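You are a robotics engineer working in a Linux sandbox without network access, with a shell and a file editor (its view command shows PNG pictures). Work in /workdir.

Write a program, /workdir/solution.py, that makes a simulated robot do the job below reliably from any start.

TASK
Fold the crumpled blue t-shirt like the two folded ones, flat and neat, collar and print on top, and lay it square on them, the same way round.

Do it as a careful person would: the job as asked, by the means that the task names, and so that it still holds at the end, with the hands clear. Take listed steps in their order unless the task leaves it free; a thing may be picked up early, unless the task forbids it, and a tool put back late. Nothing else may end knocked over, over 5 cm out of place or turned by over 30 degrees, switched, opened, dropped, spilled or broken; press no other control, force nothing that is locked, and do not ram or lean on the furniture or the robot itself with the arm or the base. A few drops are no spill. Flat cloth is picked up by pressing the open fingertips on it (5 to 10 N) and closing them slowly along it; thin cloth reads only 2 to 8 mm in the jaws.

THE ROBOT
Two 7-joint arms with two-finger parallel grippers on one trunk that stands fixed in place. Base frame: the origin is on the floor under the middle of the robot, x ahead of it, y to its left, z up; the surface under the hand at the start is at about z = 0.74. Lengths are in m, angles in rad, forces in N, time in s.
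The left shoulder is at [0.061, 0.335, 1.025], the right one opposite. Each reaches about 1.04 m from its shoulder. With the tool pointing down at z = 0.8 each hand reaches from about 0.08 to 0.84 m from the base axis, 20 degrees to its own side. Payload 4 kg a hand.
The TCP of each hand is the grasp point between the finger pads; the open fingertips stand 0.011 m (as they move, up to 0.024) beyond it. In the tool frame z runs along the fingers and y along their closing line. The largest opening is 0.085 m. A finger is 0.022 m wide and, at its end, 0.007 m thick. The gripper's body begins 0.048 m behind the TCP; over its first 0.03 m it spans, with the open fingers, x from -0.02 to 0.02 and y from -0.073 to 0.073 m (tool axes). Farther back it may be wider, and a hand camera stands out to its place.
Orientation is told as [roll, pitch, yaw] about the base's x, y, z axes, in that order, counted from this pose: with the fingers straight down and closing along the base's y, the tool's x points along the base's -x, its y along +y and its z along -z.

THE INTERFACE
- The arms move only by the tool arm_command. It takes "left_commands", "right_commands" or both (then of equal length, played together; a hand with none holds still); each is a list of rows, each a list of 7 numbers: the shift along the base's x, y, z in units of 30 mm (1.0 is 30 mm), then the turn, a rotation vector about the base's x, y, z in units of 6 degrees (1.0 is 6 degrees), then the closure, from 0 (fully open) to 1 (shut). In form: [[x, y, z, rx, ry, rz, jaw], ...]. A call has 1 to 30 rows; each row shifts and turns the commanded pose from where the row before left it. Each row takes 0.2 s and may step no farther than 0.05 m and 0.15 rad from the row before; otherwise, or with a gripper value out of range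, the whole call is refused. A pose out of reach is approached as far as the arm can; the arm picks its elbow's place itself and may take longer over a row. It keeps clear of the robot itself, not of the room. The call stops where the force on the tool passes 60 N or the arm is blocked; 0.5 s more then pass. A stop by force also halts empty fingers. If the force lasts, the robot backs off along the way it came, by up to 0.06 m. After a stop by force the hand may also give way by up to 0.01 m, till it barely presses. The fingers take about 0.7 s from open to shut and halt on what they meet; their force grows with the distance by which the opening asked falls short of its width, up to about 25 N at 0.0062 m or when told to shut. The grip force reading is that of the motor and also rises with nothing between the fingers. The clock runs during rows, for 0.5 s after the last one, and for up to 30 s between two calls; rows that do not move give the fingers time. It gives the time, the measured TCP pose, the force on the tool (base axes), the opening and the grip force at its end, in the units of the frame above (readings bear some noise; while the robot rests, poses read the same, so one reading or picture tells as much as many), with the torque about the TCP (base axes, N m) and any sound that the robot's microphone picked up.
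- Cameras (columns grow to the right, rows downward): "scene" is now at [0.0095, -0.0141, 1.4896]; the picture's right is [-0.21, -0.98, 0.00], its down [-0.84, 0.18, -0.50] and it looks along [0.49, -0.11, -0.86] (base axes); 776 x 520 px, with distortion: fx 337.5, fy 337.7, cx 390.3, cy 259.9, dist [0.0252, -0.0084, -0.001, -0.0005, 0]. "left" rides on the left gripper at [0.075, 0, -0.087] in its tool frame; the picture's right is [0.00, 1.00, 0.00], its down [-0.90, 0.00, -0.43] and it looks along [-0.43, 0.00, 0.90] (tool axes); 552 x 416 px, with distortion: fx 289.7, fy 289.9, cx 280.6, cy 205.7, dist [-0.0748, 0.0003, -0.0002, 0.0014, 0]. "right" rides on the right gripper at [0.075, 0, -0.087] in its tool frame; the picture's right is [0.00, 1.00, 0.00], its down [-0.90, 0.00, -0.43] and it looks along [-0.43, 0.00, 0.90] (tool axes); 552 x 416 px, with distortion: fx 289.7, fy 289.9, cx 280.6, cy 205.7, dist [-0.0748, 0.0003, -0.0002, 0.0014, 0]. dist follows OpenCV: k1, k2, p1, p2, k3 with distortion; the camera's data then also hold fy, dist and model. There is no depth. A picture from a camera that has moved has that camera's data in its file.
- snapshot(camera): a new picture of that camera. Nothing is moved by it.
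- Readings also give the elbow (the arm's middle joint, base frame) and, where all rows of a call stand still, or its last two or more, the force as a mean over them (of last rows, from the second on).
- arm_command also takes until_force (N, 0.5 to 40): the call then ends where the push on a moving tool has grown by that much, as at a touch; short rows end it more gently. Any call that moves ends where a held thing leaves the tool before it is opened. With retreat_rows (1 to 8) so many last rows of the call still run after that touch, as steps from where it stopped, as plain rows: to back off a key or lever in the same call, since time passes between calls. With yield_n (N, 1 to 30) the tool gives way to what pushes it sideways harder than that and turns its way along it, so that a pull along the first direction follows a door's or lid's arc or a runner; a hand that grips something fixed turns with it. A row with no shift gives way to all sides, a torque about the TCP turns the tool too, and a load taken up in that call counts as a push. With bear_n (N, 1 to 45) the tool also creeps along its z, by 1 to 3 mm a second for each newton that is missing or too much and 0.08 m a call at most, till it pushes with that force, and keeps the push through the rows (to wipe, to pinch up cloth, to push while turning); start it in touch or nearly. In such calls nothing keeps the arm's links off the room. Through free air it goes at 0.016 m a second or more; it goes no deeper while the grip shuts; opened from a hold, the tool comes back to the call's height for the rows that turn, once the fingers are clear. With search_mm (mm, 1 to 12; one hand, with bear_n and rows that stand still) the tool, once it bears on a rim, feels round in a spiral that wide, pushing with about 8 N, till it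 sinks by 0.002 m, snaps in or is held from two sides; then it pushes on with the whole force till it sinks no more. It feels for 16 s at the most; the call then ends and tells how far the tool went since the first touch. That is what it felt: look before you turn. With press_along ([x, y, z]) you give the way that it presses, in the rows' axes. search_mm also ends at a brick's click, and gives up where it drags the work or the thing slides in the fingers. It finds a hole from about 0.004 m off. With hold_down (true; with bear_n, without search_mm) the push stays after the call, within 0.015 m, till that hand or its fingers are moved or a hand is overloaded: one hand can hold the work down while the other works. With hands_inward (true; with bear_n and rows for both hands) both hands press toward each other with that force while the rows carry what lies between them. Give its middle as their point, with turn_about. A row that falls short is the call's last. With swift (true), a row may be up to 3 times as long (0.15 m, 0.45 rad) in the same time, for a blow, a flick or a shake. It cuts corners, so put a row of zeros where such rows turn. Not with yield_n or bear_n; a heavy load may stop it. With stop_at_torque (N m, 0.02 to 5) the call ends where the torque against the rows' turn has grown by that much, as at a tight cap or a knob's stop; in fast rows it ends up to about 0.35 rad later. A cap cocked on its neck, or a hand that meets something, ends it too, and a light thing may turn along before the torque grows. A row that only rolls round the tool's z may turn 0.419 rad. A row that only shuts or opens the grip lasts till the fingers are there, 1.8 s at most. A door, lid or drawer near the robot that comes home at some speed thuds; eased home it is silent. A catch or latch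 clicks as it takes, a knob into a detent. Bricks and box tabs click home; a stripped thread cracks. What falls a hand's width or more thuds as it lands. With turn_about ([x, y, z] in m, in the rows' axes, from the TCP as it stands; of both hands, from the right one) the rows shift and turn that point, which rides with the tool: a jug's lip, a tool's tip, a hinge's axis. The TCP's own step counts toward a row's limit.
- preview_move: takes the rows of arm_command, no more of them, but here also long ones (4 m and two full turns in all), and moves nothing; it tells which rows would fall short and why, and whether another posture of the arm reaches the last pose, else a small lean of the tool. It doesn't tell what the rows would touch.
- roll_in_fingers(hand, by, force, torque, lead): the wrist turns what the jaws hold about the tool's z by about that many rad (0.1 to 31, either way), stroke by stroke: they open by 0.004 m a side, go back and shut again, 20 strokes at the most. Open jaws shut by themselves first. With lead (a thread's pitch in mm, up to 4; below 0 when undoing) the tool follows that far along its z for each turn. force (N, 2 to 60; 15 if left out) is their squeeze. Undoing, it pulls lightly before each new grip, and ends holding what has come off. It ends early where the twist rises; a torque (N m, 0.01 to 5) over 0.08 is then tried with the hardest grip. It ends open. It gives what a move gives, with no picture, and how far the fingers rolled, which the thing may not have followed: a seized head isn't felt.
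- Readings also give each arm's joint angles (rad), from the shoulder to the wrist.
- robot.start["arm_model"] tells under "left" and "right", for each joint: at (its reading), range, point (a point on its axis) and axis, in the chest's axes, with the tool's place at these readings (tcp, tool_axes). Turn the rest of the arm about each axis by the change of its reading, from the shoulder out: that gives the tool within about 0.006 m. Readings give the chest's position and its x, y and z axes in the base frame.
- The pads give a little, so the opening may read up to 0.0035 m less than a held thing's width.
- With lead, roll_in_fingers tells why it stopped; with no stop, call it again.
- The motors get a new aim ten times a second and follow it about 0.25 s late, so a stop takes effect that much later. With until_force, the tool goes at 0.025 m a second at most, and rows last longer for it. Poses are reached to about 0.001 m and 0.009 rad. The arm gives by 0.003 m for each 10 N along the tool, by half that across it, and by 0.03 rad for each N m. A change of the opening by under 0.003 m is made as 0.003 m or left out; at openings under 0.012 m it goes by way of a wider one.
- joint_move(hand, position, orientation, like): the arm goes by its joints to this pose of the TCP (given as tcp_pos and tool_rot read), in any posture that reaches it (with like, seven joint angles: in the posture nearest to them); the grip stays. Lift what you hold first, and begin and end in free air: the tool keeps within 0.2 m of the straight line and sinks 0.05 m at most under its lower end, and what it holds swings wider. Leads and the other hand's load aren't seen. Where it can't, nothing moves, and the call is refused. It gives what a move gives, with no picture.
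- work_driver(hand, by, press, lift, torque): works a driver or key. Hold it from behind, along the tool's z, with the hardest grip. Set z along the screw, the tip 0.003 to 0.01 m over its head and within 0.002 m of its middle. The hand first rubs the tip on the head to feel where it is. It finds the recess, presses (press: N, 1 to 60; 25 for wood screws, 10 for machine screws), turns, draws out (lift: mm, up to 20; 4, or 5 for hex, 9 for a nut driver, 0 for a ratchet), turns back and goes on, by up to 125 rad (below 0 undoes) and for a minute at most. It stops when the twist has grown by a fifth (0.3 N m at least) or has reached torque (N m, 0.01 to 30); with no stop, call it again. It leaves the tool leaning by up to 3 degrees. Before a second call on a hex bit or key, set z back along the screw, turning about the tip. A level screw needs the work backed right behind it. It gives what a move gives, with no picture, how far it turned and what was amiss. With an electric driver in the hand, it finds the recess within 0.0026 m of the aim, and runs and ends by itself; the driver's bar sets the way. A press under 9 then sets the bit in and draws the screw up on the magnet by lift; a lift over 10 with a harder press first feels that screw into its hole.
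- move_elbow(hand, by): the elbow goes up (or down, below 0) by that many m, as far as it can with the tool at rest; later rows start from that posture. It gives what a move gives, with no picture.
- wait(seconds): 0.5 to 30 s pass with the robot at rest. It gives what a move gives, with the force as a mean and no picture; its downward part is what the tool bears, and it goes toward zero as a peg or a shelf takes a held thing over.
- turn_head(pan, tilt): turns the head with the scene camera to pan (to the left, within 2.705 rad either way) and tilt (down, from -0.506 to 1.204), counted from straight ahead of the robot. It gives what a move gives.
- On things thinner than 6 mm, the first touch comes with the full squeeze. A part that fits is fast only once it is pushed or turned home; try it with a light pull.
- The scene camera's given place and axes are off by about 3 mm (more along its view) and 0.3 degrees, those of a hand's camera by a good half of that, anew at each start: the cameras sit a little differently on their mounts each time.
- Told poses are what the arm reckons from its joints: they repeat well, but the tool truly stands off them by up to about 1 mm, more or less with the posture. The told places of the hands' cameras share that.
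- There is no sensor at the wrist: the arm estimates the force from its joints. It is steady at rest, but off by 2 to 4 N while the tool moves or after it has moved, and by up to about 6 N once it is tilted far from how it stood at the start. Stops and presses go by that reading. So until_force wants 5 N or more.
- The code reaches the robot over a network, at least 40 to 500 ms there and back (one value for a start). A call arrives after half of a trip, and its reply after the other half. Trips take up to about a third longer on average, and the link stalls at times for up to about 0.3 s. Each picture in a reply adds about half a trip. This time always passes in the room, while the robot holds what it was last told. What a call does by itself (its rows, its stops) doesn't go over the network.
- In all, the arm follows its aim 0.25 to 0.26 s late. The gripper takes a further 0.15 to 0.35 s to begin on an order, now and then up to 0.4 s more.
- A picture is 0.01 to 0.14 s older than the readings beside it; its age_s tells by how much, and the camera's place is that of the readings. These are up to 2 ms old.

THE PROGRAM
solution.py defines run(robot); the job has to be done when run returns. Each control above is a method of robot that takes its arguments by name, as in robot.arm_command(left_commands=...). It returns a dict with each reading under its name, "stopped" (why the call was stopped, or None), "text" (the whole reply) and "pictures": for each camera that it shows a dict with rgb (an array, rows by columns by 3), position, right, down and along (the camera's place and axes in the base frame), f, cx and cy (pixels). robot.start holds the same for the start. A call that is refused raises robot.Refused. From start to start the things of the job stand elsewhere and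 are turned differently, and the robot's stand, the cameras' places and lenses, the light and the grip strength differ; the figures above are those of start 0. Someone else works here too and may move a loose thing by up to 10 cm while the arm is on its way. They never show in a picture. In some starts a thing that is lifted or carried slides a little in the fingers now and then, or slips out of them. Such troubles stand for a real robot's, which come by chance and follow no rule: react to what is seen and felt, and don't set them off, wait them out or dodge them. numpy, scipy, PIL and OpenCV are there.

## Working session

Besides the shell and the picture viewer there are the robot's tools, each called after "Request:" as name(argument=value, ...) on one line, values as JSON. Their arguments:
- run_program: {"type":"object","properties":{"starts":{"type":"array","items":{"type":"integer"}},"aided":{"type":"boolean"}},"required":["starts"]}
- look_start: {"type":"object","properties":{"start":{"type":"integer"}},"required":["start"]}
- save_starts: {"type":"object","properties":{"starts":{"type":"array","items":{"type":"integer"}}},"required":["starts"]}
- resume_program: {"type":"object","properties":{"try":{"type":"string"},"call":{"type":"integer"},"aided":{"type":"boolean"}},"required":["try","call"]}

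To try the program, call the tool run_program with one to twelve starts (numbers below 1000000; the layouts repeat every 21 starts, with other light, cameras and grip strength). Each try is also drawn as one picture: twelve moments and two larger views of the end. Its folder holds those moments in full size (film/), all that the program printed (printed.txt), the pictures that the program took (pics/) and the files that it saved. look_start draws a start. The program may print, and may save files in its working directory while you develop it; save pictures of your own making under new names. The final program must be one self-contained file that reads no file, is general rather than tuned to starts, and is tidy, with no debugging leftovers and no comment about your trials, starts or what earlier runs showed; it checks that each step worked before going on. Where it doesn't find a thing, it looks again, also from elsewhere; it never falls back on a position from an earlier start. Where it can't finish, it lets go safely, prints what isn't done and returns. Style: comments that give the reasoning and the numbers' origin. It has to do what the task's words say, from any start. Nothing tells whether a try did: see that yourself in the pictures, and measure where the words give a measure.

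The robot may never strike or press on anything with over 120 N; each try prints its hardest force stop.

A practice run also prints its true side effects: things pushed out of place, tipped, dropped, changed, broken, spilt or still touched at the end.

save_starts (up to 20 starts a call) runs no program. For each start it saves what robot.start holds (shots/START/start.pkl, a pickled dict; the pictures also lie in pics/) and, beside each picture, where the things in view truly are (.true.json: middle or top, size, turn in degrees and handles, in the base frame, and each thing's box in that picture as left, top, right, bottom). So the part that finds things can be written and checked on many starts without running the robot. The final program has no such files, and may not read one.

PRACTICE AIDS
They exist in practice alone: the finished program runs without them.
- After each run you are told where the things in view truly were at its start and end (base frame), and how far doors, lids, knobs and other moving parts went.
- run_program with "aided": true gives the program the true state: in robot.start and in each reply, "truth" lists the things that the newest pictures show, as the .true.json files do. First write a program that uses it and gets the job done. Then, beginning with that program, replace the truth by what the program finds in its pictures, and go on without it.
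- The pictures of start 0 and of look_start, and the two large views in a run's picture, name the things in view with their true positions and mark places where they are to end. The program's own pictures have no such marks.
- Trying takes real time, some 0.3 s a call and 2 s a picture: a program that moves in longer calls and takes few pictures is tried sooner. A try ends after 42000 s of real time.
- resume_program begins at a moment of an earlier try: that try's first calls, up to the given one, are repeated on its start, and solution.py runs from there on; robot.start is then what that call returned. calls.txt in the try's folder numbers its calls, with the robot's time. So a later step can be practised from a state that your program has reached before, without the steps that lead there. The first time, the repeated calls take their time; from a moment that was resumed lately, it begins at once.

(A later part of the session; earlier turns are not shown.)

```bash
cd /workdir; cat dev/e_job.py
```

```text
# ---------------------------------------------------------------- the job

# Parked, the hands hide neither shirt nor pile, and every joint is near the middle of its range.
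PARK = {"left": np.array([0.66, 0.12, 1.04]), "right": np.array([0.66, -0.40, 1.02])}
PARK_STANCE = [0.35, 0, 0]
PARK_JOINTS = {"left": [0.4, 0.55, 0, 1.15, 0.15, 1.15, -0.45], "right": [-0.15, 0.45, 0, 1.35, -0.05, 1.0, 0.15]}
# Pan and tilt: the first shows the whole table, the others look left, right and further out.
HEAD_POSES = ((-0.2, 0.85), (0.15, 1.05), (-0.5, 1.05), (-0.1, 0.6))
# The table, measured in top views: its depth to the back wall, its right edge, the middle of its free part.
TABLE_DEPTH, RIGHT_EDGE, MIDDLE_Y = 0.70, -0.48, -0.21
PINCH_GAP = 0.04        # this much cloth is gathered into a pinch
INSET = 0.015           # from a corner to the middle of its pinch, so that both fingers stand on cloth
ROUNDS, STACKINGS = 40, 4       # the job takes five rounds and one stacking if nothing goes wrong


class Setback(Exception):
    """A step did not come out as it should."""


class GiveUp(Exception):
    """The job cannot be finished."""


class Job:
    def __init__(self, robot):
        self.robot, self.arms = robot, Arms(robot)
        self.pile = self.front = self.far = self.head = self.picture = self.view = None
        self.bias = np.zeros(3)                 # what has to be added to the scene camera's place
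        self.tried = collections.Counter()      # steps since the shirt was last opened up
        self.fresh_starts = self.misses = self.stackings = 0
        self.stacked = False                    # the shirt was brought over the pile and not seen elsewhere since

    # ------------------------------------------------------------ looking

    def snapshot(self, head=HEAD_POSES[0]):
        if head != self.head:
            self.robot.turn_head(pan=head[0], tilt=head[1])
        picture = self.robot.snapshot(camera="scene")["pictures"]["scene"]
        self.head, self.picture = head, dict(picture, position=picture["position"] + self.bias)
        return self.picture

    def search(self, find, fresh=True):
        """What find makes of a picture. If that is None, it is tried with the head turned elsewhere."""
        found = None if fresh else find(self.picture)
        for head in HEAD_POSES:
            if found is None:
                found = find(self.snapshot(head))
        return found

    def peek(self):
        """A picture of the pile from straight above, by the left hand's camera.

        The lean puts the pile in the upper half of the picture, clear of the open fingers.
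        """
        arms, eye, facing = self.arms, above(self.pile.origin, 0.43), 1.0
        stance = np.r_[0.22 * toward(facing), facing]
        stance = choose_stances(arms.last(), {"left": eye - tool_rotation(stance).apply(HAND_CAMERA)},
                                {"left": facing}, arms.wall, lean=stance[:2])["left"]
        arms.to({"left": eye - tool_rotation(stance).apply(HAND_CAMERA)}, 0.5, opening=JAWS, stances={"left": stance})
        arms.run()
        picture = self.robot.snapshot(camera="left")["pictures"]["left"]
        self.park(["left"])
        return picture

    def survey(self):
        """Finds the pile and the table."""
        for hand in ("right", "left"):
            self.arms.swing_to(hand, PARK[hand], PARK_STANCE, PARK_JOINTS[hand])
        self.pile = self.search(find_pile)
        if self.pile is None:
            raise GiveUp("the pile of folded shirts is not in sight")
        self.front = self.search(lambda picture: front_edge(picture, self.pile.origin[0]), fresh=False)
        if self.front is None:
            raise GiveUp("the table's front edge is not in sight")
        self.arms.wall = self.front + TABLE_DEPTH
        self.far = min(self.arms.wall - 0.07, 0.98)     # the fingertips keep off the wall and within reach
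        # The scene camera's mounting error misplaces things by up to 0.01 m. The hand's camera is
        # nearer and truer, so the pile as it sees it corrects all later pictures.
        close = find_pile(self.peek(), dist(GRID, self.pile.origin) < 0.1)
        print("pile", self.pile.origin, np.degrees(self.pile.angle), "front", self.front, "close", close and (close.origin, np.degrees(close.angle)))  #DEV
        if close and dist(close.origin, self.pile.origin) < 0.018 and abs(close.angle - self.pile.angle) < 0.05:
            self.bias[:2], self.pile = close.origin - self.pile.origin, close

    def follow_pile(self, picture):
        """Takes note if the pile was moved, which may be by 0.1 m; its wheel is 0.034 m off its middle."""
        pile = find_pile(picture, dist(GRID, self.pile.origin) < 0.17)
        print("pile now", pile and (pile.origin, np.degrees(pile.angle)))  #DEV
        if pile and dist(pile.origin, self.pile.origin) > 0.008:
            self.pile = pile

    def find_shirt(self, picture):
        """The outline of the largest piece of cloth beside the pile, or None."""
        self.view = View(picture, 0.005)
        corners = self.pile.world(rectangle(FOLDED + [0.016, 0.027]))   # the lower shirt lies a little askew
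        box = np.vstack([corners, [seen_on_table(picture, above(c, PILE_HEIGHT)) for c in corners]])
        hidden = region(cv2.convexHull(box.astype("f4"))[:, 0])
        parts = pieces(self.view.cloth & ~hidden & (GRID[..., 1] > RIGHT_EDGE - 0.05), 0.004)
        return Outline(parts[0]) if parts else None

    def look(self):
        shirt = self.search(self.find_shirt)
        if shirt is None:
            raise Setback("the shirt is not in sight")
        return shirt

    # ------------------------------------------------------------ gripping and carrying

    def off_pile(self, point):
        """The distance from the pile's edge."""
        return dist(np.maximum(np.abs(self.pile.local(point)) - FOLDED / 2, 0), 0)

    def within_reach(self, point):
        """Whether this point is on the table, with room for the open fingers."""
        return (self.front + 0.01 < point[0] < self.far + 0.01 and point[1] > RIGHT_EDGE - 0.01
                and self.off_pile(point) > 0.03)

    def holding(self):
        """The hands with cloth in them: empty jaws shut to 0, the thinnest pinch reads 0.0016 m."""
        return [h for h in HANDS if self.arms.pose[h][6] == 0 and self.arms.opening(h) > 0.0008]

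    def play(self, hands=(), **options):
        """Plays the queued moves; these hands must then hold the cloth."""
        if not self.arms.run(**options):
            raise Setback("a move was cut short")
        if not set(hands) <= set(self.holding()):
            raise Setback("the cloth is not in the fingers")

    def pinch(self, spots, facings, free=False, gap=PINCH_GAP, ridge=0.0058, floor=0.0):
        """Presses the open fingertips on the cloth and gathers it into a ridge along the facing."""
        arms = self.arms
        stances = choose_stances(arms.last(), {h: above(spots[h], floor) for h in spots}, facings, arms.wall,
                                 level=True, free=free)

        def step(height, **how):
            # A leaning finger touches with the corner of its tip, 0.01 m off its middle.
            arms.to({h: above(spots[h], floor + height + 0.010 * np.sin(dist(stances[h][:2], 0))) for h in spots},
                    stances=stances, **how)

        step(0.06, speed=0.6, opening=gap)
        if min(map(self.off_pile, spots.values())) < 0.13:
            # The pile may have been moved by 0.1 m since the last look, so here the hand feels its way.
            self.play()
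            step(0.011, rows=2)
            self.play(until_force=15)
        else:
            step(0.011, rows=1)
        # The arm gives by 0.003 m for 10 N, so 0.001 to 0.003 m too deep is the 5 to 10 N that cloth needs.
        for height in (-0.002, -0.003):
            step(height, rows=1)
        for opening, height in zip(np.linspace(gap, 0.013, 4)[1:], (-0.001, -0.003, -0.001)):
            step(height, rows=1, opening=opening)
        # The squeeze builds up slowly. A row that changes only the grip waits for it, for 1.8 s at
        # most, so the order to shut is given twice, with the ridge's thickness asked in between.
        for opening in (0.0, ridge, 0.0):
            arms.by(spots, 0, rows=1, opening=opening)
        self.play(spots)

    def pinch_corners(self, corners):
        self.pinch({h: c.point + INSET * c.inward for h, c in corners.items()},
                   {h: heading(c.inward) for h, c in corners.items()}, free=True)

    def span(self):
        return dist(self.arms.tip("left"), self.arms.tip("right"))

    def carry(self, tips, **how):
        """Takes both hands to these points. They turn with the line between them, which stays taut."""
        ends = [np.array([t[h] for h in HANDS]) for t in ({h: self.arms.tip(h) for h in HANDS}, tips)]
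        lines = [left - right for left, right in ends]
        turn = wrap(heading(lines[1]) - heading(lines[0]))
        count = int(abs(turn) / 0.45) + 1       # within such a step the line shortens by under 3 %
        for part in np.arange(1, count + 1) / count:
            middle = (1 - part) * ends[0].mean(0) + part * ends[1].mean(0)
            first, last = Rotation.from_rotvec([[0, 0, part * turn], [0, 0, (part - 1) * turn]]).apply(lines)
            line = (1 - part) * first + part * last
            self.arms.to({"left": middle + line / 2, "right": middle - line / 2}, turn=turn / count, **how)

    def let_go(self, hands, away=(0, 0), gap=PINCH_GAP, rise=0.06):
        self.arms.by(hands, 0, rows=1, opening=gap)
        self.arms.by(hands, np.r_[away, 0.03], rows=1)
        self.arms.by(hands, [0, 0, rise], rows=1)

    def put_down(self, hands):
        arms = self.arms
        if hands:
            arms.to({h: above(arms.tip(h), min(arms.tip(h)[2] - TABLE, 0.025)) for h in hands})
            self.let_go(hands)

    def park(self, hands=HANDS):
        """Ends the queued moves with the hands out of the view and the elbows straight up.

        Along a path an elbow creeps sideways, toward the wall or the other arm, and stays there.
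        """
        arms = self.arms
        arms.to({h: PARK[h] for h in hands}, 0.6, stances={h: PARK_STANCE for h in hands})
        there = arms.run()
        if not there:       # a move by the joints has to begin in free air
            arms.by(hands, [0, 0, 0.1], opening=PINCH_GAP)
            arms.run()
        for hand in hands:
            if not there or dist(arms.reading[hand + "_joint angles"], PARK_JOINTS[hand]) > 0.2:
                arms.swing_to(hand, PARK[hand], PARK_STANCE, PARK_JOINTS[hand])

    def clear(self):
        """Lays down what the hands hold, in the middle of the table if it is aloft, and parks them."""
        arms, held = self.arms, self.holding()
        if any(arms.tip(h)[2] > TABLE + PILE_HEIGHT for h in held):
            # Both hands rise and leave the pile side by side; then there is room to park an empty one.
            for aside in (0, min(-0.1 - arms.tip("right")[1], 0)):
                arms.to({h: above(arms.tip(h) + [0, aside, 0], 0.4) for h in HANDS})
            if len(held) == 1:
                self.park([other(held[0])])
            tips = np.array([arms.tip(h)[:2] for h in held])
            middle = np.array([max(self.front + 0.3, 0.55), MIDDLE_Y])
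            for at, height in ((middle, 0.4), (middle - [0.1, 0], 0.025)):
                arms.to({h: above(at + tip - tips.mean(0), height) for h, tip in zip(held, tips)})
        self.put_down(held)
        arms.by(HANDS, [0, 0, 0.05], opening=PINCH_GAP)
        self.park()

    # ------------------------------------------------------------ spreading

    def take_ends(self, shirt):
        """Takes the heap by two far-apart corners.

        The right hand lifts it by a tip. What then hangs lowest is the corner of the shirt that is
        farthest from there; laid down toward the right, the shirt trails it at its left end.
        """
        arms = self.arms
        if dist(arms.tip("left"), PARK["left"]) > 0.02:
            self.park()
        badge = find_print(self.view, shirt.mask)
        collar = [badge.world((COLLAR[0] - WHEEL_U, v)) for v in (-COLLAR[1], COLLAR[1])] if badge else []

        def rank(corner):       # in reach first, then sharp; a point of the collar counts as sharper
            beyond = max(dist(corner.point, SHOULDER_AT["right"][:2]) - 0.83, 0)
            on_collar = any(dist(point, corner.point) < 0.03 for point in collar)
            return 5 * (not self.within_reach(corner.point)) + 10 * beyond + corner.angle - 1.5 * on_collar

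        corners = sorted(shirt.corners(widest=3), key=rank)
        tip = corners[self.misses // 2 % len(corners)]      # after two misses the next best one is tried
        self.misses += 1
        self.pinch({"right": tip.point + INSET * tip.inward}, {"right": 0.0}, free=True)
        self.misses = 0
        # The shirt's diagonal is about 0.5 m, so from that height its end just touches the table.
        x = max(self.front + 0.17, 0.48)
        arms.by(["right"], [0, 0, 0.1])
        arms.to({"right": above((x, -0.03), 0.51)}, 0.4, turn=-arms.last()["right"][5])
        arms.by(["right"], [0, -0.01, -0.01], rows=1)
        arms.to({"right": above((x, -0.12), 0.40)}, 0.4)
        arms.to({"right": above((x, -0.41), 0.16)}, 0.4)
        self.play(["right"])
        cloth = self.look().points
        end = cloth[np.argmax(cloth[:, 1])]
        inward = unit(cloth[dist(cloth, end) < 0.03].mean(0) - end)
        self.pinch({"left": end + INSET * inward}, {"left": 0.0}, free=True)

    def stretch_and_lay(self):
        """Lifts the shirt, draws it taut between the hands, and lays it down away from the robot."""
        def hold(ahead, height, span, **how):
            x = min(max(self.front + 0.05, 0.42) + ahead, self.far)
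            self.carry({"left": above((x, MIDDLE_Y + span / 2), height),
                        "right": above((x, MIDDLE_Y - span / 2), height)}, **how)

        hold(0, 0.42, min(self.span() + 0.01, 0.5), speed=0.35)
        self.play(HANDS)
        hold(0, 0.42, 0.54, speed=0.05)     # no two points of the shirt are farther apart than this
        self.arms.run(until_force=5)        # the least that stands out from the force reading's noise
        self.play(HANDS)
        span = self.span() - 0.015
        print("span", span)  #DEV
        drop = np.clip(0.79 - span, 0.3, 0.42)      # the wider it is held, the less far it hangs
        hold(0.01, drop, span)
        hold(drop + 0.03, 0.04, span)
        self.play(HANDS)

    def open_up(self, shirt):
        """Spreads the heap till a side lies free; if none does, a hand changes over to the lowest corner."""
        def lowest(outline):
            return min(outline.corners(), key=lambda c: c.point[0] + (not self.within_reach(c.point)))

        self.take_ends(shirt)
        self.stretch_and_lay()
        for hand in HANDS:
            shirt = self.look()
            if find_side(shirt, self.within_reach, 14):
                break
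            across = lowest(shirt).point[1] - MIDDLE_Y
            if abs(across) > 0.15:      # far to one side, only that side's hand gets there
                hand = "left" if across > 0 else "right"
            self.put_down([hand])
            self.play()
            self.pinch_corners({hand: lowest(self.look())})
            self.stretch_and_lay()
        self.put_down(HANDS)
        self.play()

    def lay_by_hem(self, corners):
        """Hangs the shirt upside down, so that a collar that is folded over falls open."""
        self.pinch_corners(dict(zip(HANDS, corners)))
        self.stretch_and_lay()
        self.put_down(HANDS)
        self.park()

    def lay_by_side(self, shirt, hem, sleeve):
        """Hangs the shirt from one side, where it falls open like a sheet, and lays it flat, print up.

        Drawn toward the side that is held, it keeps its face up; drawn the other way, it turns over.
        """
        hem_hand, to_hem = ("left", 1) if hem.point[1] > sleeve.point[1] else ("right", -1)
        print_up = (self.view.ink & shirt.mask).sum() > 40      # a tenth of the print's cells
        self.pinch_corners({hem_hand: hem, other(hem_hand): sleeve})
        left, right = (self.arms.tip(h)[:2] for h in HANDS)
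        outward = np.copysign(1, leftward(left - right) @ (shirt.centre - right))
        way = outward if print_up else -outward     # along x
        print("side lay", way, "ink", (self.view.ink & shirt.mask).sum(), "span", self.span())  #DEV

        def hold(x, height, tilt, **how):
            # The pinches are 0.307 m apart on the cloth. The sleeve stands out from the side, so the
            # hem's hand is lower by tilt while the shirt hangs, and lags behind once it lies.
            lag = 0.045 - 1.1 * tilt
            width = np.sqrt(0.307 ** 2 - lag ** 2 - tilt ** 2)
            y = MIDDLE_Y - 0.115 * to_hem
            self.carry({other(hem_hand): above((x, y), height),
                        hem_hand: above((x - way * lag, y + to_hem * width), height - tilt)}, **how)

        # The shirt is 0.49 m from tip to tip. The hands go 0.53 m, which draws it smooth at the end.
        near = max(self.front + 0.04, 0.31) if way < 0 else np.clip(self.front - 0.02, 0.35, 0.5)
        start, end = (near, min(near + 0.53, self.far - 0.01))[::int(way)]
        self.arms.by(HANDS, [0, 0, 0.1])
        if way > 0:
            hold(start + 0.04, 0.33, 0.02)
        hold(start, 0.5, 0.025)
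        hold(start + 0.01 * way, 0.48, 0.025, rows=2)
        hold(end - 0.12 * way, 0.11, 0.02)
        hold(end, 0.015, 0)
        self.play(HANDS)
        self.let_go(HANDS)
        self.park()

    # ------------------------------------------------------------ folding

    def half_place(self):
        """Where the crease is to lie: beside the pile, with the collar to the far right.

        There the left hand gets to the near end of the right fold, and the right one to its far end.
        """
        place = Frame((max(self.front + 0.11, 0.45), 0), -0.65)
        left_side = place.world([(0, ARMPIT[1]), SLEEVE - (CREASE_U, 0)])[:, 1].max()
        pile_side = self.pile.world(rectangle(FOLDED))[:, 1].min()
        return Frame(place.origin + [0, min(pile_side - 0.035 - left_side, -0.04)], place.angle)

    def halve(self, ends):
        """Hangs the shirt from its middle fold and lays it down toward the crease, the collar on top."""
        across = heading(ends[0] - ends[1])
        self.pinch(dict(zip(HANDS, ends)), dict.fromkeys(HANDS, across), free=True)
        place = self.half_place()

        def hold(frame, u, height, width=0.146, **how):     # 0.003 m more than the cloth has keeps it taut
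            self.carry({h: above(frame.world((u, v)), height) for h, v in zip(HANDS, (width, -width))}, **how)

        # The upper half hangs 0.23 m. It touches down 0.05 m too far out and is drawn smooth from there.
        hold(Frame(np.mean(ends, 0), across - np.pi / 2), 0, 0.2, dist(*ends) / 2)
        hold(place, 0.29, 0.27)
        hold(place, 0.28, 0.22, speed=0.2)
        hold(place, 0.22, 0.17, speed=0.2)
        lean = 0.4 * place.axes[0]      # fingers that point along the cloth lay the crease over
        hold(place, 0.04, 0.035, speed=0.2, lean=lean)
        hold(place, 0, 0.012, speed=0.15, lean=lean)
        self.play(HANDS)
        self.let_go(HANDS, -0.02 * place.axes[0], gap=0.03)
        self.park()

    def fold_onto_pile(self, ends):
        """Hangs the halved shirt from its right fold and lays it on the pile in an S.

        The right side hangs down behind the rest and ends up under it. Going left and down at 45
        degrees lays the left side on the pile; coming back lays the middle over both.
        """
        if abs(heading(ends[1] - ends[0]) - self.half_place().angle) > 0.7:
            raise Setback("the halved shirt lies turned")
        along = heading(ends[1] - ends[0])
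        self.pinch(dict(zip(HANDS, ends)), dict.fromkeys(HANDS, along), gap=0.045, ridge=0.0075)
        if self.arms.opening("right") < 0.004:      # one layer: the hem under the shoulder was missed
            self.let_go(["right"], gap=0.05, rise=0.01)
            self.pinch({"right": ends[1]}, {"right": along}, gap=0.05, ridge=0.0075, floor=-0.001)

        def hold(line, back, height, **how):
            """Holds the fold taut, so far left of this line and so high over the pile's top."""
            self.carry({h: above(line.world((u, back)), PILE_HEIGHT + height)
                        for h, u in zip(HANDS, (-0.003, dist(*ends) + 0.003))}, **how)

        # The left sleeve's tip hangs 0.346 m below the fold.
        self.arms.by(HANDS, [0, 0, 0.05])
        hold(Frame(ends[0], along), 0.06, 0.25)
        hold(Frame(ends[0], along), 0.04, 0.37)
        self.play(HANDS)
        self.follow_pile(self.snapshot())
        # Let go, the bunched cloth opens out by 0.013 m at the crease and by 0.017 m at the fold.
        edge = Frame(self.pile.world(np.array([FOLD_ENDS[0] + 0.013, 0.017]) - FOLDED / 2), self.pile.angle)
        hold(edge, 0, 0.37, speed=0.25)
        # On the way left, back and height add up to the cloth's length from the fold to where it
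        # would meet this line again: twice the packet's width, less 0.02 m for the two bends.
        length = 2 * FOLDED[1] - 0.02
        hold(edge, length - 0.35, 0.35, rows=3)
        hold(edge, length - 0.16, 0.16, speed=0.2)
        hold(edge, 0.15, 0.155, speed=0.15)
        lean = 0.3 * edge.axes[1]
        hold(edge, 0.03, 0.045, speed=0.2, lean=lean)
        hold(edge, 0, 0.016, speed=0.15, lean=lean)
        self.stacked = True
        self.play(HANDS)
        self.stackings += 1
        self.let_go(HANDS, -0.02 * edge.axes[1], gap=0.03, rise=0.08)
        self.park()

    def take_off_pile(self):
        """Takes the shirt back to the table, by a pinch right of its middle, where the elbow has room."""
        self.pinch({"left": self.pile.world((0.03, -0.04))}, {"left": 0.0}, free=True, floor=PILE_HEIGHT + 0.003)
        self.arms.by(["left"], [0, 0, 0.1])
        self.play(["left"])
        self.tried.clear()
        self.clear()

    # ------------------------------------------------------------ deciding

    def advance(self, shirt):
        """Takes the latest step that the shirt's shape allows; if that keeps failing, starts afresh.

        Each shape has seven or eight measures, so a misfit of that size means that all are just
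        tolerable. The leeway grows with each attempt, so that a small flaw cannot hold the job up.
        """
        def in_reach(ends):
            return ends and all(map(self.within_reach, ends))

        tried, grace = self.tried, 2 * max(self.fresh_starts - 1, 0)
        half = tried["halve"] and tried["stack"] < 2 and find_half(self.view, shirt, 9 + grace)
        waist = tried["halve"] < 2 and find_waist(self.view, shirt, 3 + 4 * tried["lay"] + grace)
        hem = not tried["hem"] and find_hem(shirt, self.within_reach)
        side = tried["lay"] < 3 and find_side(shirt, self.within_reach, 20)
        if in_reach(half):
            tried["stack"] += 1
            self.fold_onto_pile(half)
        elif in_reach(waist):
            tried["halve"] += 1
            self.halve(waist)
        elif hem:
            tried["hem"] += 1
            self.lay_by_hem(hem)
        elif side:
            tried["lay"] += 1
            self.lay_by_side(shirt, *side)
        else:
            tried.clear()
            self.fresh_starts += 1
            self.open_up(shirt)

    def lies_neatly(self):
        """Measures the shirt on the pile. At first it has to keep 0.004 m within the task's measures."""
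        margin = neatness(self.peek(), self.pile)
        print(f"The shirt is on the pile, with {1000 * margin:.0f} mm to spare.")
        return margin >= max(0.006 - 0.002 * self.stackings, 0)

    def work(self):
        self.survey()
        for _ in range(ROUNDS):
            try:
                shirt = self.find_shirt(self.snapshot())
                # A heap covers 0.03 m2; with less than half of that beside the pile, the shirt is on it.
                self.stacked &= shirt is None or shirt.area < 0.015
                if not self.stacked:
                    self.follow_pile(self.picture)
                    shirt = self.search(self.find_shirt, fresh=False)
                    if shirt is None:
                        raise GiveUp("the shirt is not in sight")
                    self.advance(shirt)
                elif self.lies_neatly():
                    return
                elif self.stackings < STACKINGS:
                    self.take_off_pile()
                else:
                    raise GiveUp("the shirt is on the pile, but not neat")
            except Setback as trouble:
                print("Setback:", trouble)
                self.clear()
        raise GiveUp("the shirt is not folded on the pile")


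def run(robot):
    job = Job(robot)
    try:
        job.work()
    except GiveUp as reason:
        print("Not done:", reason)
        job.clear()
```

```bash
cd /workdir; cat dev/c_see.py dev/d_shirt.py
```

```text
# ---------------------------------------------------------------- seeing

# Pictures are resampled into a view from above. A cell is about a pixel of the scene camera.
CELL, FAR_X, LEFT_Y = 0.002, 1.25, 0.52
GRID = np.stack(np.meshgrid(np.arange(FAR_X, 0.10, -CELL), np.arange(LEFT_Y, -0.56, -CELL), indexing="ij"), -1)


def project(picture, points):
    """Pixel columns and rows of points in the base frame, with OpenCV's lens distortion."""
    ray = points - np.asarray(picture["position"])
    depth = np.maximum(ray @ np.asarray(picture["along"]), 1e-3)
    x, y = ray @ np.asarray(picture["right"]) / depth, ray @ np.asarray(picture["down"]) / depth
    k1, k2, p1, p2, k3 = picture["dist"]
    r2 = x * x + y * y
    gain = 1 + r2 * (k1 + r2 * (k2 + r2 * k3))
    column = (x * gain + 2 * p1 * x * y + p2 * (r2 + 2 * x * x)) * picture["f"] + picture["cx"]
    row = (y * gain + p1 * (r2 + 2 * y * y) + 2 * p2 * x * y) * picture["fy"] + picture["cy"]
    return np.where(r2 < 3, column, -1e4), np.where(r2 < 3, row, -1e4)


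def top_view(picture, height):
    """The picture as seen from above, true to scale for what lies at this height over the table."""
    column, row = project(picture, np.dstack([GRID, np.full(GRID.shape[:2], TABLE + height)]))
    return cv2.remap(picture["rgb"], column.astype("f4"), row.astype("f4"), cv2.INTER_LINEAR)


def seen_on_table(picture, point):
    """Where a point in the air appears in a top view of the table."""
    eye = np.asarray(picture["position"])
    return (eye + (point - eye) * (eye[2] - TABLE) / (eye[2] - point[2]))[:2]


def morph(mask, operation, radius):
    size = 2 * int(round(radius / CELL)) + 1
    disc = cv2.getStructuringElement(cv2.MORPH_ELLIPSE, (size, size))
    return cv2.morphologyEx(mask.astype("u1"), operation, disc) > 0


def region(polygon):
    """The mask of a polygon on the table."""
    cells = np.round(([LEFT_Y, FAR_X] - polygon[:, ::-1]) / CELL).astype("i4")
    return cv2.fillPoly(np.zeros(GRID.shape[:2], "u1"), [cells], 1) > 0


class View:
    """Masks of the cloth and of its print in a top view."""

    def __init__(self, picture, height):
        rgb = top_view(picture, height)
        self.rgb = rgb  #DEV
        smooth = cv2.GaussianBlur(rgb.astype("f4"), (0, 0), 0.7) + 3
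        # Blue over red cancels light and shade; taking off the table's value cancels the colour cast.
        blueness = np.log(smooth[..., 2] / smooth[..., 0])
        near_cloth = morph(blueness > 0.5, cv2.MORPH_DILATE, 0.04) & ~morph(blueness > 0.2, cv2.MORPH_DILATE, 0.01)
        near_cloth &= rgb.any(-1)
        if near_cloth.any():
            blueness -= np.median(blueness[near_cloth])
        # The cloth is about 1.2 bluer than the table; a pixel half on each reads 0.45.
        self.blue = morph((blueness > 0.45) & (smooth[..., 2] > 1.08 * smooth[..., 1]), cv2.MORPH_OPEN, CELL)
        # The yellow text belongs to the cloth, but not the wooden bench past the table's right edge.
        self.yellow = morph(self.blue, cv2.MORPH_DILATE, 0.02) & (blueness < -0.25) & (GRID[..., 1] > -0.47)
        within = morph(self.blue, cv2.MORPH_CLOSE, 0.04)
        whitish = morph(within & (blueness > 0.15), cv2.MORPH_OPEN, 2 * CELL)
        lettered = within & morph(self.yellow, cv2.MORPH_DILATE, 0.01)
        cloth = morph(self.blue | self.yellow | lettered | whitish, cv2.MORPH_CLOSE, 2 * CELL)
        self.cloth = ndi.binary_fill_holes(cloth)
        # The print is white and yellow: three times as red as the cloth around it, and more.
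        self.light = smooth[..., 0] / cv2.medianBlur(np.clip(smooth[..., 0], 1, 255).astype("u1"), 31)
        self.ink = morph(self.cloth, cv2.MORPH_ERODE, 0.008) & (self.light > 2)


def pieces(mask, least):
    """The connected parts of a mask with at least this area, the largest first."""
    labels, _ = ndi.label(mask)
    sizes = np.bincount(labels.ravel())[1:] * CELL ** 2
    return [labels == i + 1 for i in np.argsort(-sizes) if sizes[i] >= least]


Corner = collections.namedtuple("Corner", "point inward angle index")


class Outline:
    """The outline of a mask, counter-clockwise, with its corners."""

    def __init__(self, mask):
        self.mask, self.points = mask, GRID[mask]
        self.centre, self.area = self.points.mean(0), mask.sum() * CELL ** 2
        contours = cv2.findContours(mask.astype("u1"), cv2.RETR_EXTERNAL, cv2.CHAIN_APPROX_NONE)[0]
        column, row = max(contours, key=len)[:, 0].T
        edge = ndi.gaussian_filter1d(GRID[row, column], 1.0, axis=0, mode="wrap")
        if cv2.contourArea(edge.astype("f4"), True) < 0:
            edge = edge[::-1]
        self.edge = resample(np.vstack([edge, edge[:1]]), CELL)
        self.tree = cKDTree(self.edge)

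    def corners(self, arm=0.026, widest=2.4):
        """The corners sharper than widest, measured over arms this long; the sharpest one in any case."""
        k = int(arm / CELL)
        back, ahead = (np.roll(self.edge, shift, 0) - self.edge for shift in (k, -k))
        angle = (heading(back.T) - heading(ahead.T)) % (2 * np.pi)
        sharpest = (angle <= ndi.minimum_filter1d(angle, 2 * k - 1, mode="wrap")) & (angle <= max(widest, angle.min()))
        return [Corner(self.edge[i], toward(heading(ahead[i]) + angle[i] / 2), angle[i], i)
                for i in np.nonzero(sharpest)[0]]

    def gap(self, points):
        return self.tree.query(points)[0]

    def fit(self, frame, model):
        """The frame, shifted and turned till the model's points lie on the outline.

        Points far from it count less and less, so that a corner that is folded over does no harm.
        """
        for limit in np.linspace(0.04, 0.008, 25):
            points = frame.world(model)
            gap, index = self.tree.query(points)
            weight = 1 / (1 + (gap / limit) ** 2)[:, None] ** 2
            start, end = ((weight * p).sum(0) / weight.sum() for p in (points, self.edge[index]))
            spread = (weight * (points - start)).T @ (self.edge[index] - end)
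            turn = np.arctan2(spread[0, 1] - spread[1, 0], np.trace(spread))
            frame = Frame(Frame(end, turn).world(frame.origin - start), frame.angle + turn)
        return frame


def front_edge(picture, before):
    """The table's front edge: the first long step from bright to dark, coming from x = before."""
    grey = np.log(cv2.GaussianBlur(top_view(picture, 0).astype("f4").mean(2), (0, 0), 1) + 8)
    step = np.median((grey[:-4] - grey[4:])[:, np.abs(GRID[0, :, 1]) < 0.3], axis=1)
    x = GRID[2:-2, 0, 0]
    found = np.nonzero((x < before) & (step > 0.15))[0]
    return x[found[0] + np.argmax(step[found[0]:found[0] + 4])] if len(found) else None


# ---------------------------------------------------------------- the shirt and the pile

# The flat shirt's outline, measured in top views: u from the hem to the collar, v from its middle line.
HEM, ARMPIT, CUFF, SLEEVE, SHOULDER, NECK, COLLAR, NAPE = np.array(
    [(0, 0.15), (0.24, 0.157), (0.232, 0.195), (0.312, 0.246), (0.382, 0.133), (0.416, 0.066), (0.43, 0.053),
     (0.416, 0)])
HALF_OUTLINE = np.array([(0, 0), HEM, ARMPIT, CUFF, SLEEVE, SHOULDER, NECK, COLLAR, NAPE])
OUTLINE = np.vstack([resample(HALF_OUTLINE, 0.006), resample(HALF_OUTLINE[::-1] * [1, -1], 0.006)])
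# Its print and the shirts of the pile, measured likewise. The print is a wheel over a line of text.
WHEEL_RADIUS, WHEEL_U, TEXT_BELOW_WHEEL, TEXT_SIZE = 0.041, 0.283, 0.065, (0.024, 0.132)
FOLDED, WHEEL_BELOW_MIDDLE, PILE_HEIGHT = np.array([0.229, 0.189]), 0.034, 0.041
# The folds that give this size. The side folds take 0.005 m more than half the width for their bend.
CREASE_U, FOLD_V = COLLAR[0] - FOLDED[0], FOLDED[1] / 2 + 0.005
# A side fold is pinched just inside the crease and just inside the shoulder, where the hem lies under it.
FOLD_ENDS = (0.014, 0.176)


def misfit(measures):
    """Sum of squared deviations, from rows of (value seen, value when all is well, tolerable deviation)."""
    seen, usual, spread = np.array(measures).T
    return np.sum(((seen - usual) / spread) ** 2)


def reach(points, axis, sign, at):
    """How far these points go along +-u or +-v, within 0.015 m of a value of the other coordinate."""
    return np.max(sign * points[np.abs(points[:, 1 - axis] - at) < 0.015, axis], initial=-1)


def find_wheel(view, within):
    """The hub of the print's wheel within this mask, or None: a light ring with dark cloth beside it."""
    light = (np.clip(view.light - 1, 0, 2) / 2 + ~view.blue) * view.cloth
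    size = int(0.06 / CELL)
    off_rim = np.abs(CELL * np.hypot(*np.mgrid[-size:size + 1, -size:size + 1]) - WHEEL_RADIUS)
    rim, beside = off_rim < 0.003, np.abs(off_rim - 0.009) < 0.002
    score = cv2.filter2D(light.astype("f4"), -1, (rim / rim.sum() - beside / beside.sum()).astype("f4"))
    score *= within
    peak = (score > 0.9 * score.max()) & (dist(GRID, GRID.reshape(-1, 2)[score.argmax()]) < 0.01)
    return GRID[peak].mean(0) if score.max() > 0.35 else None      # a flat rim scores over 1, a rumpled one 0.5


def find_print(view, within):
    """The frame of a print whose wheel lies in this mask: from its hub toward the collar; or None."""
    wheel = find_wheel(view, within)
    if wheel is None:
        return None
    radius = dist(GRID, wheel)
    letters = GRID[(view.yellow | view.ink) & (radius > WHEEL_RADIUS + 0.011) & (radius < 0.11)]
    if len(letters) < 60:       # the whole line covers about 400 cells
        return None

    def on_line(angle):
        u, v = (2 * (Frame(wheel, angle).local(letters) + [TEXT_BELOW_WHEEL, 0]) / TEXT_SIZE).T
        return np.sum(np.exp(-u ** 2 - v ** 8))

    return Frame(wheel, max(heading(wheel - letters.mean(0)) + np.arange(-0.4, 0.4, 0.005), key=on_line))


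def find_pile(picture, within=True):
    """The frame of the pile, from its middle toward its collar, or None."""
    view = View(picture, PILE_HEIGHT)
    for _ in range(2):      # the loose shirt may show its wheel too, but not in a clean rectangle
        badge = find_print(view, within)
        if badge is None:
            return None
        pile = Frame(badge.world((WHEEL_BELOW_MIDDLE, 0)), badge.angle)
        top, near, around = (region(pile.world(rectangle(FOLDED + extra))) for extra in (-0.03, 0.08, 0.12))
        if view.cloth[top].mean() > 0.7 and view.cloth[around & ~near].mean() < 0.25:
            return pile
        within = within & (dist(GRID, badge.origin) > WHEEL_RADIUS)
    return None


def find_side(outline, within_reach, leeway):
    """The hem corner and the sleeve tip of a side of the shirt that lies free, or None.

    From the one to the other the outline runs straight to the notch of the armpit and then round
    the cuff. The lengths are those of the flat outline, less a tenth for cloth that lies loosely.
    Of two good sides the one nearer to the robot is taken.
    """
    def depth(part, way):
        return way * (part - part[0]) @ leftward(unit(part[-1] - part[0]))

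    if outline.area < 0.075:    # less than half of the flat shirt's 0.14 m2 is still a heap
        return None
    sides = []
    corners = [c for c in outline.corners(widest=2.5) if within_reach(c.point)]
    for (hem, sleeve), way in itertools.product(itertools.permutations(corners, 2), (1, -1)):
        steps = way * (sleeve.index - hem.index) % len(outline.edge)
        if not 0.28 < steps * CELL < 0.46:
            continue
        path = outline.edge[(hem.index + way * np.arange(steps + 1)) % len(outline.edge)]
        notch = int(np.clip(np.argmax(depth(path, way)), 5, steps - 5))
        error = misfit([(dist(hem.point, sleeve.point), 0.30, 0.025),
                        (notch * CELL, 0.22, 0.025),                                # the side seam
                        (np.abs(depth(path[:notch], way)).max(), 0.004, 0.008),     # its bow
                        (depth(path, way)[notch], 0.06, 0.015),                     # depth of the armpit
                        ((steps - notch) * CELL, 0.128, 0.02),                      # round the cuff
                        (-depth(path[notch:], way).min(), 0.018, 0.01),             # the cuff's corner
                        (hem.angle, 1.9, 0.25),
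                        (sleeve.angle, 1.9, 0.25)])
        if error < leeway:
            sides.append((error + 30 * path[:, 0].mean(), hem, sleeve))
    return min(sides, key=lambda side: side[0])[1:] if sides else None


def find_hem(outline, within_reach):
    """For a shirt that faces the robot with its hem but is not fully open: the hem's left and right corner."""
    if not 0.075 < outline.area < 0.125:
        return None
    for left, right in itertools.permutations([c for c in outline.corners() if within_reach(c.point)], 2):
        hem = Frame((left.point + right.point) / 2, heading(left.point - right.point) - np.pi / 2)
        cloth = hem.local(outline.points)
        sides = [(reach(cloth, 1, sign, u), HEM[1], 0.012) for sign in (1, -1) for u in (0.04, 0.15)]
        measures = [(hem.angle, 0, 0.15), (reach(cloth, 0, -1, 0), 0, 0.015),
                    (dist(left.point, right.point), 0.29, 0.02)] + sides
        if misfit(measures) < 40: print("hem", np.array(measures)[:, 0], "error", round(misfit(measures), 1))  #DEV
        if misfit(measures) < 7:
            return left, right
    return None


def find_waist(view, outline, leeway):
    """For a shirt that lies open and print up: the left and right end of its middle fold. Else None.

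    Ridges shift the cloth about, so each side is fitted by itself, from its sleeve to its hem.
    """
    badge = find_print(view, outline.mask)
    # With the collar toward the robot the arms would have to cross.
    if badge is None or outline.area < 0.11 or abs(badge.angle) > 1.9:
        return None
    start = outline.fit(Frame(badge.world((-WHEEL_U, 0)), badge.angle), OUTLINE)
    ends, gaps = [], []
    for side in (1, -1):
        model = OUTLINE[(side * OUTLINE[:, 1] > 0.1) & (OUTLINE[:, 0] > 0.06)]
        frame = outline.fit(start, model)
        seam = outline.edge[outline.tree.query(frame.world((CREASE_U, side * ARMPIT[1])))[1]]
        ends.append(seam - side * 0.014 * frame.axes[1])     # a finger's half width and 3 mm inside it
        gaps.append(np.median(outline.gap(frame.world(model))))
    line = Frame(np.mean(ends, 0), heading(ends[0] - ends[1]) - np.pi / 2)
    wheel = line.local(badge.origin)
    measures = [(dist(*ends), 0.282, 0.02), (outline.area, 0.134, 0.007),
                (gaps[0], 0.002, 0.003), (gaps[1], 0.002, 0.003),
                (wheel[0], WHEEL_U - CREASE_U - 0.003, 0.006), (wheel[1], 0, 0.018),
                (wrap(line.angle - badge.angle), 0, 0.1)]
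    print("waist", np.array(ends).tolist(), round(np.degrees(line.angle), 1), "seen", np.array(measures)[:, 0], "error", round(misfit(measures), 1))  #DEV
    return ends if misfit(measures) < leeway else None


def find_half(view, outline, leeway):
    """For a shirt whose lower half is folded under: the near and far end of its right fold. Else None."""
    wheel = find_wheel(view, outline.mask)
    if wheel is None or not 0.06 < outline.area < 0.1:
        return None
    # The crease is the straight edge that passes nearest to the wheel.
    angle = min(np.arange(0, 2 * np.pi, 0.02), key=lambda a: np.max((wheel - outline.edge) @ toward(a)))
    frame, stations = Frame(wheel, angle), np.linspace(-FOLD_V, FOLD_V, 9)
    slope, below = np.polyfit(stations, [reach(frame.local(outline.points), 0, -1, v) for v in stations], 1)
    frame = Frame(frame.world((-below, 0)), angle + np.arctan(slope))
    cloth, corners = frame.local(outline.points), frame.local([c.point for c in outline.corners(0.016, 2.75)])
    left, right = (corners[np.argmin(dist(corners, (FOLDED[0], v)))] for v in (COLLAR[1], -COLLAR[1]))
    collar, crease = (left + right) / 2, [-reach(cloth, 0, -1, v) for v in stations]
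    measures = [(below, WHEEL_U - CREASE_U, 0.01), (np.ptp(crease), 0.003, 0.005),
                (collar[0], FOLDED[0], 0.008), (collar[1], 0, 0.012),
                (left[0] - right[0], 0, 0.012), (left[1] - right[1], 0.096, 0.012),
                (reach(cloth, 1, 1, 0.015), ARMPIT[1], 0.015), (reach(cloth, 1, -1, 0.015), ARMPIT[1], 0.015)]
    print("half", frame.origin, round(np.degrees(frame.angle), 1), "seen", np.array(measures)[:, 0], "error", round(misfit(measures), 1), "area", round(outline.area, 4))  #DEV
    if misfit(measures) > leeway:
        return None
    # If the cloth is sheared, the fold follows the collar most of the way, to keep that in the middle.
    return list(frame.world([(crease[0] + FOLD_ENDS[0], -FOLD_V), (FOLD_ENDS[1], 0.8 * collar[1] - FOLD_V)]))


def neatness(picture, pile):
    """By how much the shirt on the pile keeps within the task's measures, seen from straight above.

    These are 0.025 m for its size and its edges, taken for the print's place too, and 0.015 m for
    what sticks out. The collar stands 0.01 m out of the shoulder line by the shirt's own cut.
    """
    view = View(picture, PILE_HEIGHT + 0.02)
    near = dist(GRID, pile.origin) < 0.25
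    parts, wheel = pieces(view.cloth & near, 0.02), find_wheel(view, near)
    if not parts or wheel is None:
        return -np.inf
    cloth = pile.local(GRID[parts[0]])
    margins = [0.025 - np.abs(np.ptp(cloth, axis=0) - FOLDED).max(),
               0.025 - np.abs(pile.local(wheel) + [WHEEL_BELOW_MIDDLE, 0]).max()]
    for axis, sign in itertools.product((0, 1), (-1, 1)):
        edge = np.median([reach(cloth, axis, sign, at) for at in np.linspace(-0.07, 0.07, 8)])
        farthest = np.max(sign * cloth[:, axis])
        allowed = 0.025 if (axis, sign) == (0, 1) else 0.015
        margins += [0.025 - abs(farthest - FOLDED[axis] / 2), allowed - (farthest - edge)]
    print("packet u", cloth[:, 0].min().round(3), cloth[:, 0].max().round(3), "v", cloth[:, 1].min().round(3), cloth[:, 1].max().round(3), "wheel", pile.local(wheel) + [WHEEL_BELOW_MIDDLE, 0], "margins", (np.array(margins) * 1000).round().astype(int))  #DEV
    return min(margins)
```

```bash
cd /workdir; cat dev/z_debug.py dev/y_hooks.py dev/y_elbow2.py dev/fake2.py dev/story.sh dev/fin.py; wc -l dev/fake.py; ls runs | tail -30
```

```text
import os, sys, time
class Spy:
    def __init__(s, robot):
        s.r = robot; s.start = robot.start; s.Refused = robot.Refused; s.n = 0; s.t0 = time.time()
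    def __getattr__(s, name):
        f = getattr(s.r, name)
        def call(**kw):
            fr = sys._getframe(1); names = []
            while fr and len(names) < 4: names.append(fr.f_code.co_name); fr = fr.f_back
            r = f(**kw); s.n += 1; s.last = r
            rows = max([len(kw.get(h + '_commands', [])) for h in HANDS])
            print(f"#{s.n} [{time.time()-s.t0:.0f}s t={r.get('time_s')}] {name} {'<'.join(n for n in names if n not in ('run','<module>'))} {rows or ''} {r.get('stopped') or ''}")
            if name in ('arm_command', 'joint_move', 'wait'):
                for h in HANDS:
                    if name == 'arm_command' and h + '_commands' not in kw: continue
                    R = Rotation.from_euler('xyz', r[h + '_tool_rot']) * TOOL_DOWN; x, y, z = R.as_matrix().T
                    print('    ', h[0], (r[h + '_tcp_pos'] + TIP * z).round(4), f'face {np.arctan2(y[0], -y[1]):.2f} z {z[0]:.2f},{z[1]:.2f}', 'F', r[h + '_wrist_force'], 'o', r[h + '_opening'], r[h + '_grasp_force'], 'elb', np.round(r[h + '_elbow'], 2))
                for l in r['text'].split('\n'):
                    if 'reach' in l or 'sound' in l or 'left the' in l or 'short' in l: print('     !!', l[:300])
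            if name == 'snapshot':
                for t in r.get('truth', []) or []:
                    if t.get('name') == 'blue t-shirt': print('     T', t.get('own_corners'), t.get('neck'), t.get('lies_open'), t.get('top_z'), 'box', t.get('corners'))
                    elif 'folded' in t.get('name', ''): print('     T pile', t.get('centre'), t.get('yaw'))
            return r
        return call
try: START = int(os.getcwd().split('start')[-1].split('_')[0])
except Exception: START = 0
_run = run
def run(robot):
    np.set_printoptions(suppress=True, precision=3, linewidth=200)
    try: _run(Spy(robot))
    finally: print('\n'.join([' ' * 150] * 40))

_halve, _neat = Job.halve, Job.lies_neatly
def mode(self): return 'flap' if self.pile.origin[0] > MODE_X else 'off'
def halve(self, ends):
    if mode(self) == 'flap' and not hasattr(self, 'hooked'):
        self.hooked = True; print('HOOK flap')
        line = Frame(np.mean(ends, 0), heading(ends[0] - ends[1]) - np.pi / 2); shirt = self.look()
        cs = shirt.corners(0.016, 2.6)
        pick = [min(cs, key=lambda c: dist(c.point, line.world((0.035, s * 0.2)))) for s in (1, -1)]
        pick.sort(key=lambda c: -heading(c.point))
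        self.pinch_corners(dict(zip(HANDS, pick))); self.stretch_and_lay(); self.put_down(HANDS); self.park(); self.tried.clear()
        return
    return _halve(self, ends)
def neat(self):
    ok = _neat(self)
    if mode(self) == 'off' and not hasattr(self, 'hooked'):
        self.hooked = True; print('HOOK off'); return False
    if ok:
        arms = self.arms
        arms.to({"right": above(self.pile.world((0, -0.2)), 0.09)}, 0.6, opening=JAWS, stances={"right": np.r_[0.85 * self.pile.axes[1], self.pile.angle - np.pi / 2]})
        arms.run(); self.robot.snapshot(camera="right"); self.park(["right"])
    return ok
Job.halve, Job.lies_neatly = halve, neat
MODE_X = 0.485

def sw(arms, h):
    tip, R = arms.measured(h); w = tip - WRIST * R.apply([0, 0, 1]); S = SHOULDER_AT[h]
    l = unit(w - S); up = unit(np.array([0, 0, 1]) - l * l[2]); e = np.array(arms.reading[h + '_elbow']) - S
    return f"t {arms.reading['time_s']} sw {np.arctan2(e @ np.cross(up, l), e @ up):.2f} elb {np.round(arms.reading[h + '_elbow'], 3)} tip {tip.round(4)}"
def run(robot):
    job = Job(robot); arms = job.arms
    for h in ('right', 'left'): arms.swing_to(h, PARK[h], PARK_STANCE, PARK_JOINTS[h])
    for tip, faces in (((0.6, -0.2, 0.9), (1.5, -1.8, -0.8, 0.2, 1.0)), ((0.5, -0.02, 1.15), (0, -1.2, -2.0, -0.5))):
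        for f in faces:
            arms.to({'left': np.array(tip)}, 0.6, turn=f - arms.pose['left'][5]); ok = arms.run(); print(f, ok, sw(arms, 'left'))
            arms.call('move_elbow', hand='left', by=0.2); print('      ->', sw(arms, 'left'), [l for l in arms.reading['text'].split('\n') if not l.startswith(('left_', 'right_', 'chest', 'head', 'time'))][:2])
"""Kinematic check of the folding steps on synthetic geometry."""
src=open('dev/fake.py').read().split('import solution')[0]; exec(src)
import solution as S, json, io, contextlib, types
np.set_printoptions(suppress=True,precision=2,linewidth=200)
FR={k:f for f,ks in {.19:(0,1,10,11,15,18),.246:(9,12),.29:(2,3,6,7,8,13,14,17),.39:(4,16,19),.496:(5,)}.items() for k in ks}
def seg(p,q,n=6): return p+np.linspace(0,1,n)[:,None]*(q-p)
class F2(Fake):
    def arm_command(s,**kw):
        n=max(len(kw.get(h+'_commands',[])) for h in S.HANDS); clear=9; W=set()
        for i in range(n):
            b=io.StringIO()
            with contextlib.redirect_stdout(b): r=Fake.arm_command(s,**{k:(v[i:i+1] if k.endswith('commands') else v) for k,v in kw.items()})
            for l in b.getvalue().split('\n'):
                if l.strip(): W.add(re.sub(r' row \d+','',l.strip()[5:]))
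            B=[]
            for h in S.HANDS:
                x,Rm,_,pts=s.arm[h].fk(s.arm[h].q); z=Rm[:,2]; tip=x+S.TIP*z
                B.append(np.vstack([tip-S.HAND_BALLS[:,:1]*z+S.HAND_BALLS[:,1:2]*Rm[:,0],pts[5]+np.array([.33,.67,1])[:,None]*(pts[3]-pts[5]),pts[3]+np.array([.25,.5])[:,None]*(pts[1]-pts[3])]))
            clear=min(clear,(S.cdist(*B)-S.BALL_RADII[:,None]-S.BALL_RADII).min())
        fr=sys._getframe(1); names=[]
        while fr: names.append(fr.f_code.co_name); fr=fr.f_back
        if W or clear<0.02 or os.environ.get('A'): print('   ',[n for n in names if n not in('run','play','<module>')][:2],'clear',round(clear,3),sorted(W)[-3:])
        return r
import re
for k in map(int,sys.argv[1:]):
  for side in (-1,1):
    f=F2(k,[f'shots/{k}/pics/000_scene.png']); job=S.Job(f); job.front=FR[k]; job.arms.wall=job.front+0.7; job.far=min(job.arms.wall-0.07,0.98)
    with contextlib.redirect_stdout(io.StringIO()):
        for h in ('right','left'): job.arms.swing_to(h,S.PARK[h],S.PARK_STANCE,S.PARK_JOINTS[h])
    job.pile=S.find_pile(job.snapshot()); job.follow_pile=lambda p:None; print(k,'side',side,'pile',job.pile.origin,round(np.degrees(job.pile.angle)))
    near=max(job.front+0.04,0.31)
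    job.pinch_corners=lambda c: job.pinch({h:x.point for h,x in c.items()},dict.fromkeys(S.HANDS,0.),free=True)
    job.view=types.SimpleNamespace(ink=np.ones(99,bool)); sh=types.SimpleNamespace(mask=np.ones(99,bool),centre=np.array([near+0.35,-0.2]))
    C=lambda p: S.Corner(np.array(p),None,0,0)
    job.lay_by_side(sh,C((near+0.15,-0.21-side*0.14)),C((near+0.17,-0.21+side*0.16)))
    frame=S.Frame((near+0.2,-0.21-side*0.2),side*1.33)
    job.halve(list(frame.world([(0.2,0.141),(0.2,-0.141)])))
    if side==1: continue
    half=job.half_place(); print('   half',half.origin)
    job.fold_onto_pile(list(half.world([(0.014,-0.1),(0.176,-0.11)])))
    job.robot.snapshot=lambda camera:dict(pictures={camera:None}); job.peek()
# story.sh DIR : the steps of a run, one line per picture round
grep -v '^ *$' $1/printed.txt | grep -E "^#|^side|^span|^Setb|^waist|^half|^hem|^HOOK|^packet|^The shirt|^Not done|^Refused|!!" | awk '/snapshot snapshot<work/{printf "\n%s ", $1; next} /snapshot/{next} /^#/{ if($0~/stopped/ && $0!~/force on the tool changed/) printf "<<%s>> ", substr($0,index($0,"stopped"),90); n=split($5,a,"<"); if(a[n]!=last && a[n]!~/pinch|clear|park/) printf "%s ", a[n]; last=a[n]; next} /^waist|^half|^hem/{printf "{%s err %s} ", $1, $(NF-($1=="half"?2:0)); next} /^span/{printf "%.2f ", $2; next} /^side/{printf "{way %d ink %d} ", $3,$5; next} {printf "{%s} ", substr($0,1,130)}'; echo
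"""For each run folder: open shirt, strip, and the end on the pile (hand camera, scene camera), with the truth in the pile's frame."""
exec(open('dev/load.py').read())
import ast,io,contextlib
def crop(p,frame,h,size,res,bright=True):
    n=(np.array(size)/res).astype(int); U,V=np.meshgrid((n[0]/2-np.arange(n[0]))*res,(n[1]/2-np.arange(n[1]))*res,indexing='ij')
    P=frame.world(np.stack([U,V],-1)); c,r=project(p,np.dstack([P,np.full(U.shape,TABLE+h)]))
    im=cv2.remap(p['rgb'],c.astype('f4'),r.astype('f4'),cv2.INTER_CUBIC)[:,:,::-1]
    g=max(np.percentile(im[...,0],80),1); return np.clip((im/g)**0.8*200,0,255).astype('u1').copy()
rows=[]
for d in sorted(sum([glob.glob(f'runs/{a}*') for a in sys.argv[1:]],[])):
    txt=open(d+'/printed.txt').read(); pics=sorted(glob.glob(d+'/pics/*scene.png'))
    pile=find_pile(loadpic(pics[1][:-4]),GRID[...,1]>0.05)
    T=re.findall(r"T pile (\[.*?\]) (\S+)",txt); ims=[]
    if T:
        c,yaw=max([(ast.literal_eval(a),float(b)) for a,b in T[-2:]],key=lambda t:t[0][2]); true=Frame(c[:2],np.radians(yaw+90))
        m=re.findall(r"T (\[\[.*?\]\]) (\[.*?\]) (\S+) (\S+) box (.*)",txt)[-1]
        box=true.local(np.array(ast.literal_eval(m[4]))[:,:2]); own=np.array(ast.literal_eval(m[0]))
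        print(d[5:],'seen pile',true.local(pile.origin).round(3),'top',m[3],'neck',true.local(np.array(ast.literal_eval(m[1]))[:2]).round(3),'box',box.round(3).tolist(),'own',np.c_[true.local(own[:,:2]),own[:,2]-0.782].round(3).tolist())
        pile=true
    flat=strip=None
    for f in pics[2:]:
        p=loadpic(f[:-4]); v=View(p,0.005); ps=pieces(v.cloth&(GRID[...,1]<0.1)&(GRID[...,1]>-0.53),0.03)
        if not ps: continue
        o=Outline(ps[0]); ext=np.ptp(o.points,axis=0)
        if o.area>0.112: flat=(p,o)
        with contextlib.redirect_stdout(io.StringIO()): h=find_half(v,Outline(pieces(v.cloth&~region(pile.world(rectangle(np.array([0.27,0.25]))))&(GRID[...,1]>-0.53),0.001)[0]),60)
        if h: strip=(p,h)
    ims.append(crop(flat[0],Frame(flat[1].centre,0),0.005,(0.56,0.56),0.0014) if flat else np.zeros((400,400,3),'u1'))
    ims.append(crop(strip[0],Frame(Frame(strip[1][0],heading(strip[1][1]-strip[1][0])).world((0.1,0.1)),heading(strip[1][1]-strip[1][0])),0.005,(0.5,0.5),0.00125) if strip else np.zeros((400,400,3),'u1'))
    hand=sorted(glob.glob(d+'/pics/*left.png'))[-1]
    for f in (hand,pics[-1]):
        im=crop(loadpic(f[:-4]),pile,0.06,(0.32,0.32),0.0008)
        cv2.rectangle(im,(200-118,200-143),(200+118,200+143),(0,0,255),1); ims.append(im)
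    row=np.hstack([cv2.resize(i,(i.shape[1]*400//i.shape[0],400)) for i in ims]); cv2.putText(row,d[5:],(4,14),0,0.5,(0,0,255)); rows.append(row)
W=max(r.shape[1] for r in rows); cv2.imwrite('dev/m.jpg',np.vstack([np.pad(r,((0,0),(0,W-r.shape[1]),(0,0))) for r in rows]),[1,88])
48 dev/fake.py
015_start13
015_start18
015_start5
015_start9
016_start18
017_start18
017_start19
017_start5
017_start9
018_start18
018_start19
018_start5
018_start9
019_start0
019_start13
019_start19
019_start7
021_start1
021_start2
021_start4
021_start6
022_start0
022_start1
022_start4
022_start7
023_start10
023_start11
023_start3
023_start7
024_start5
```

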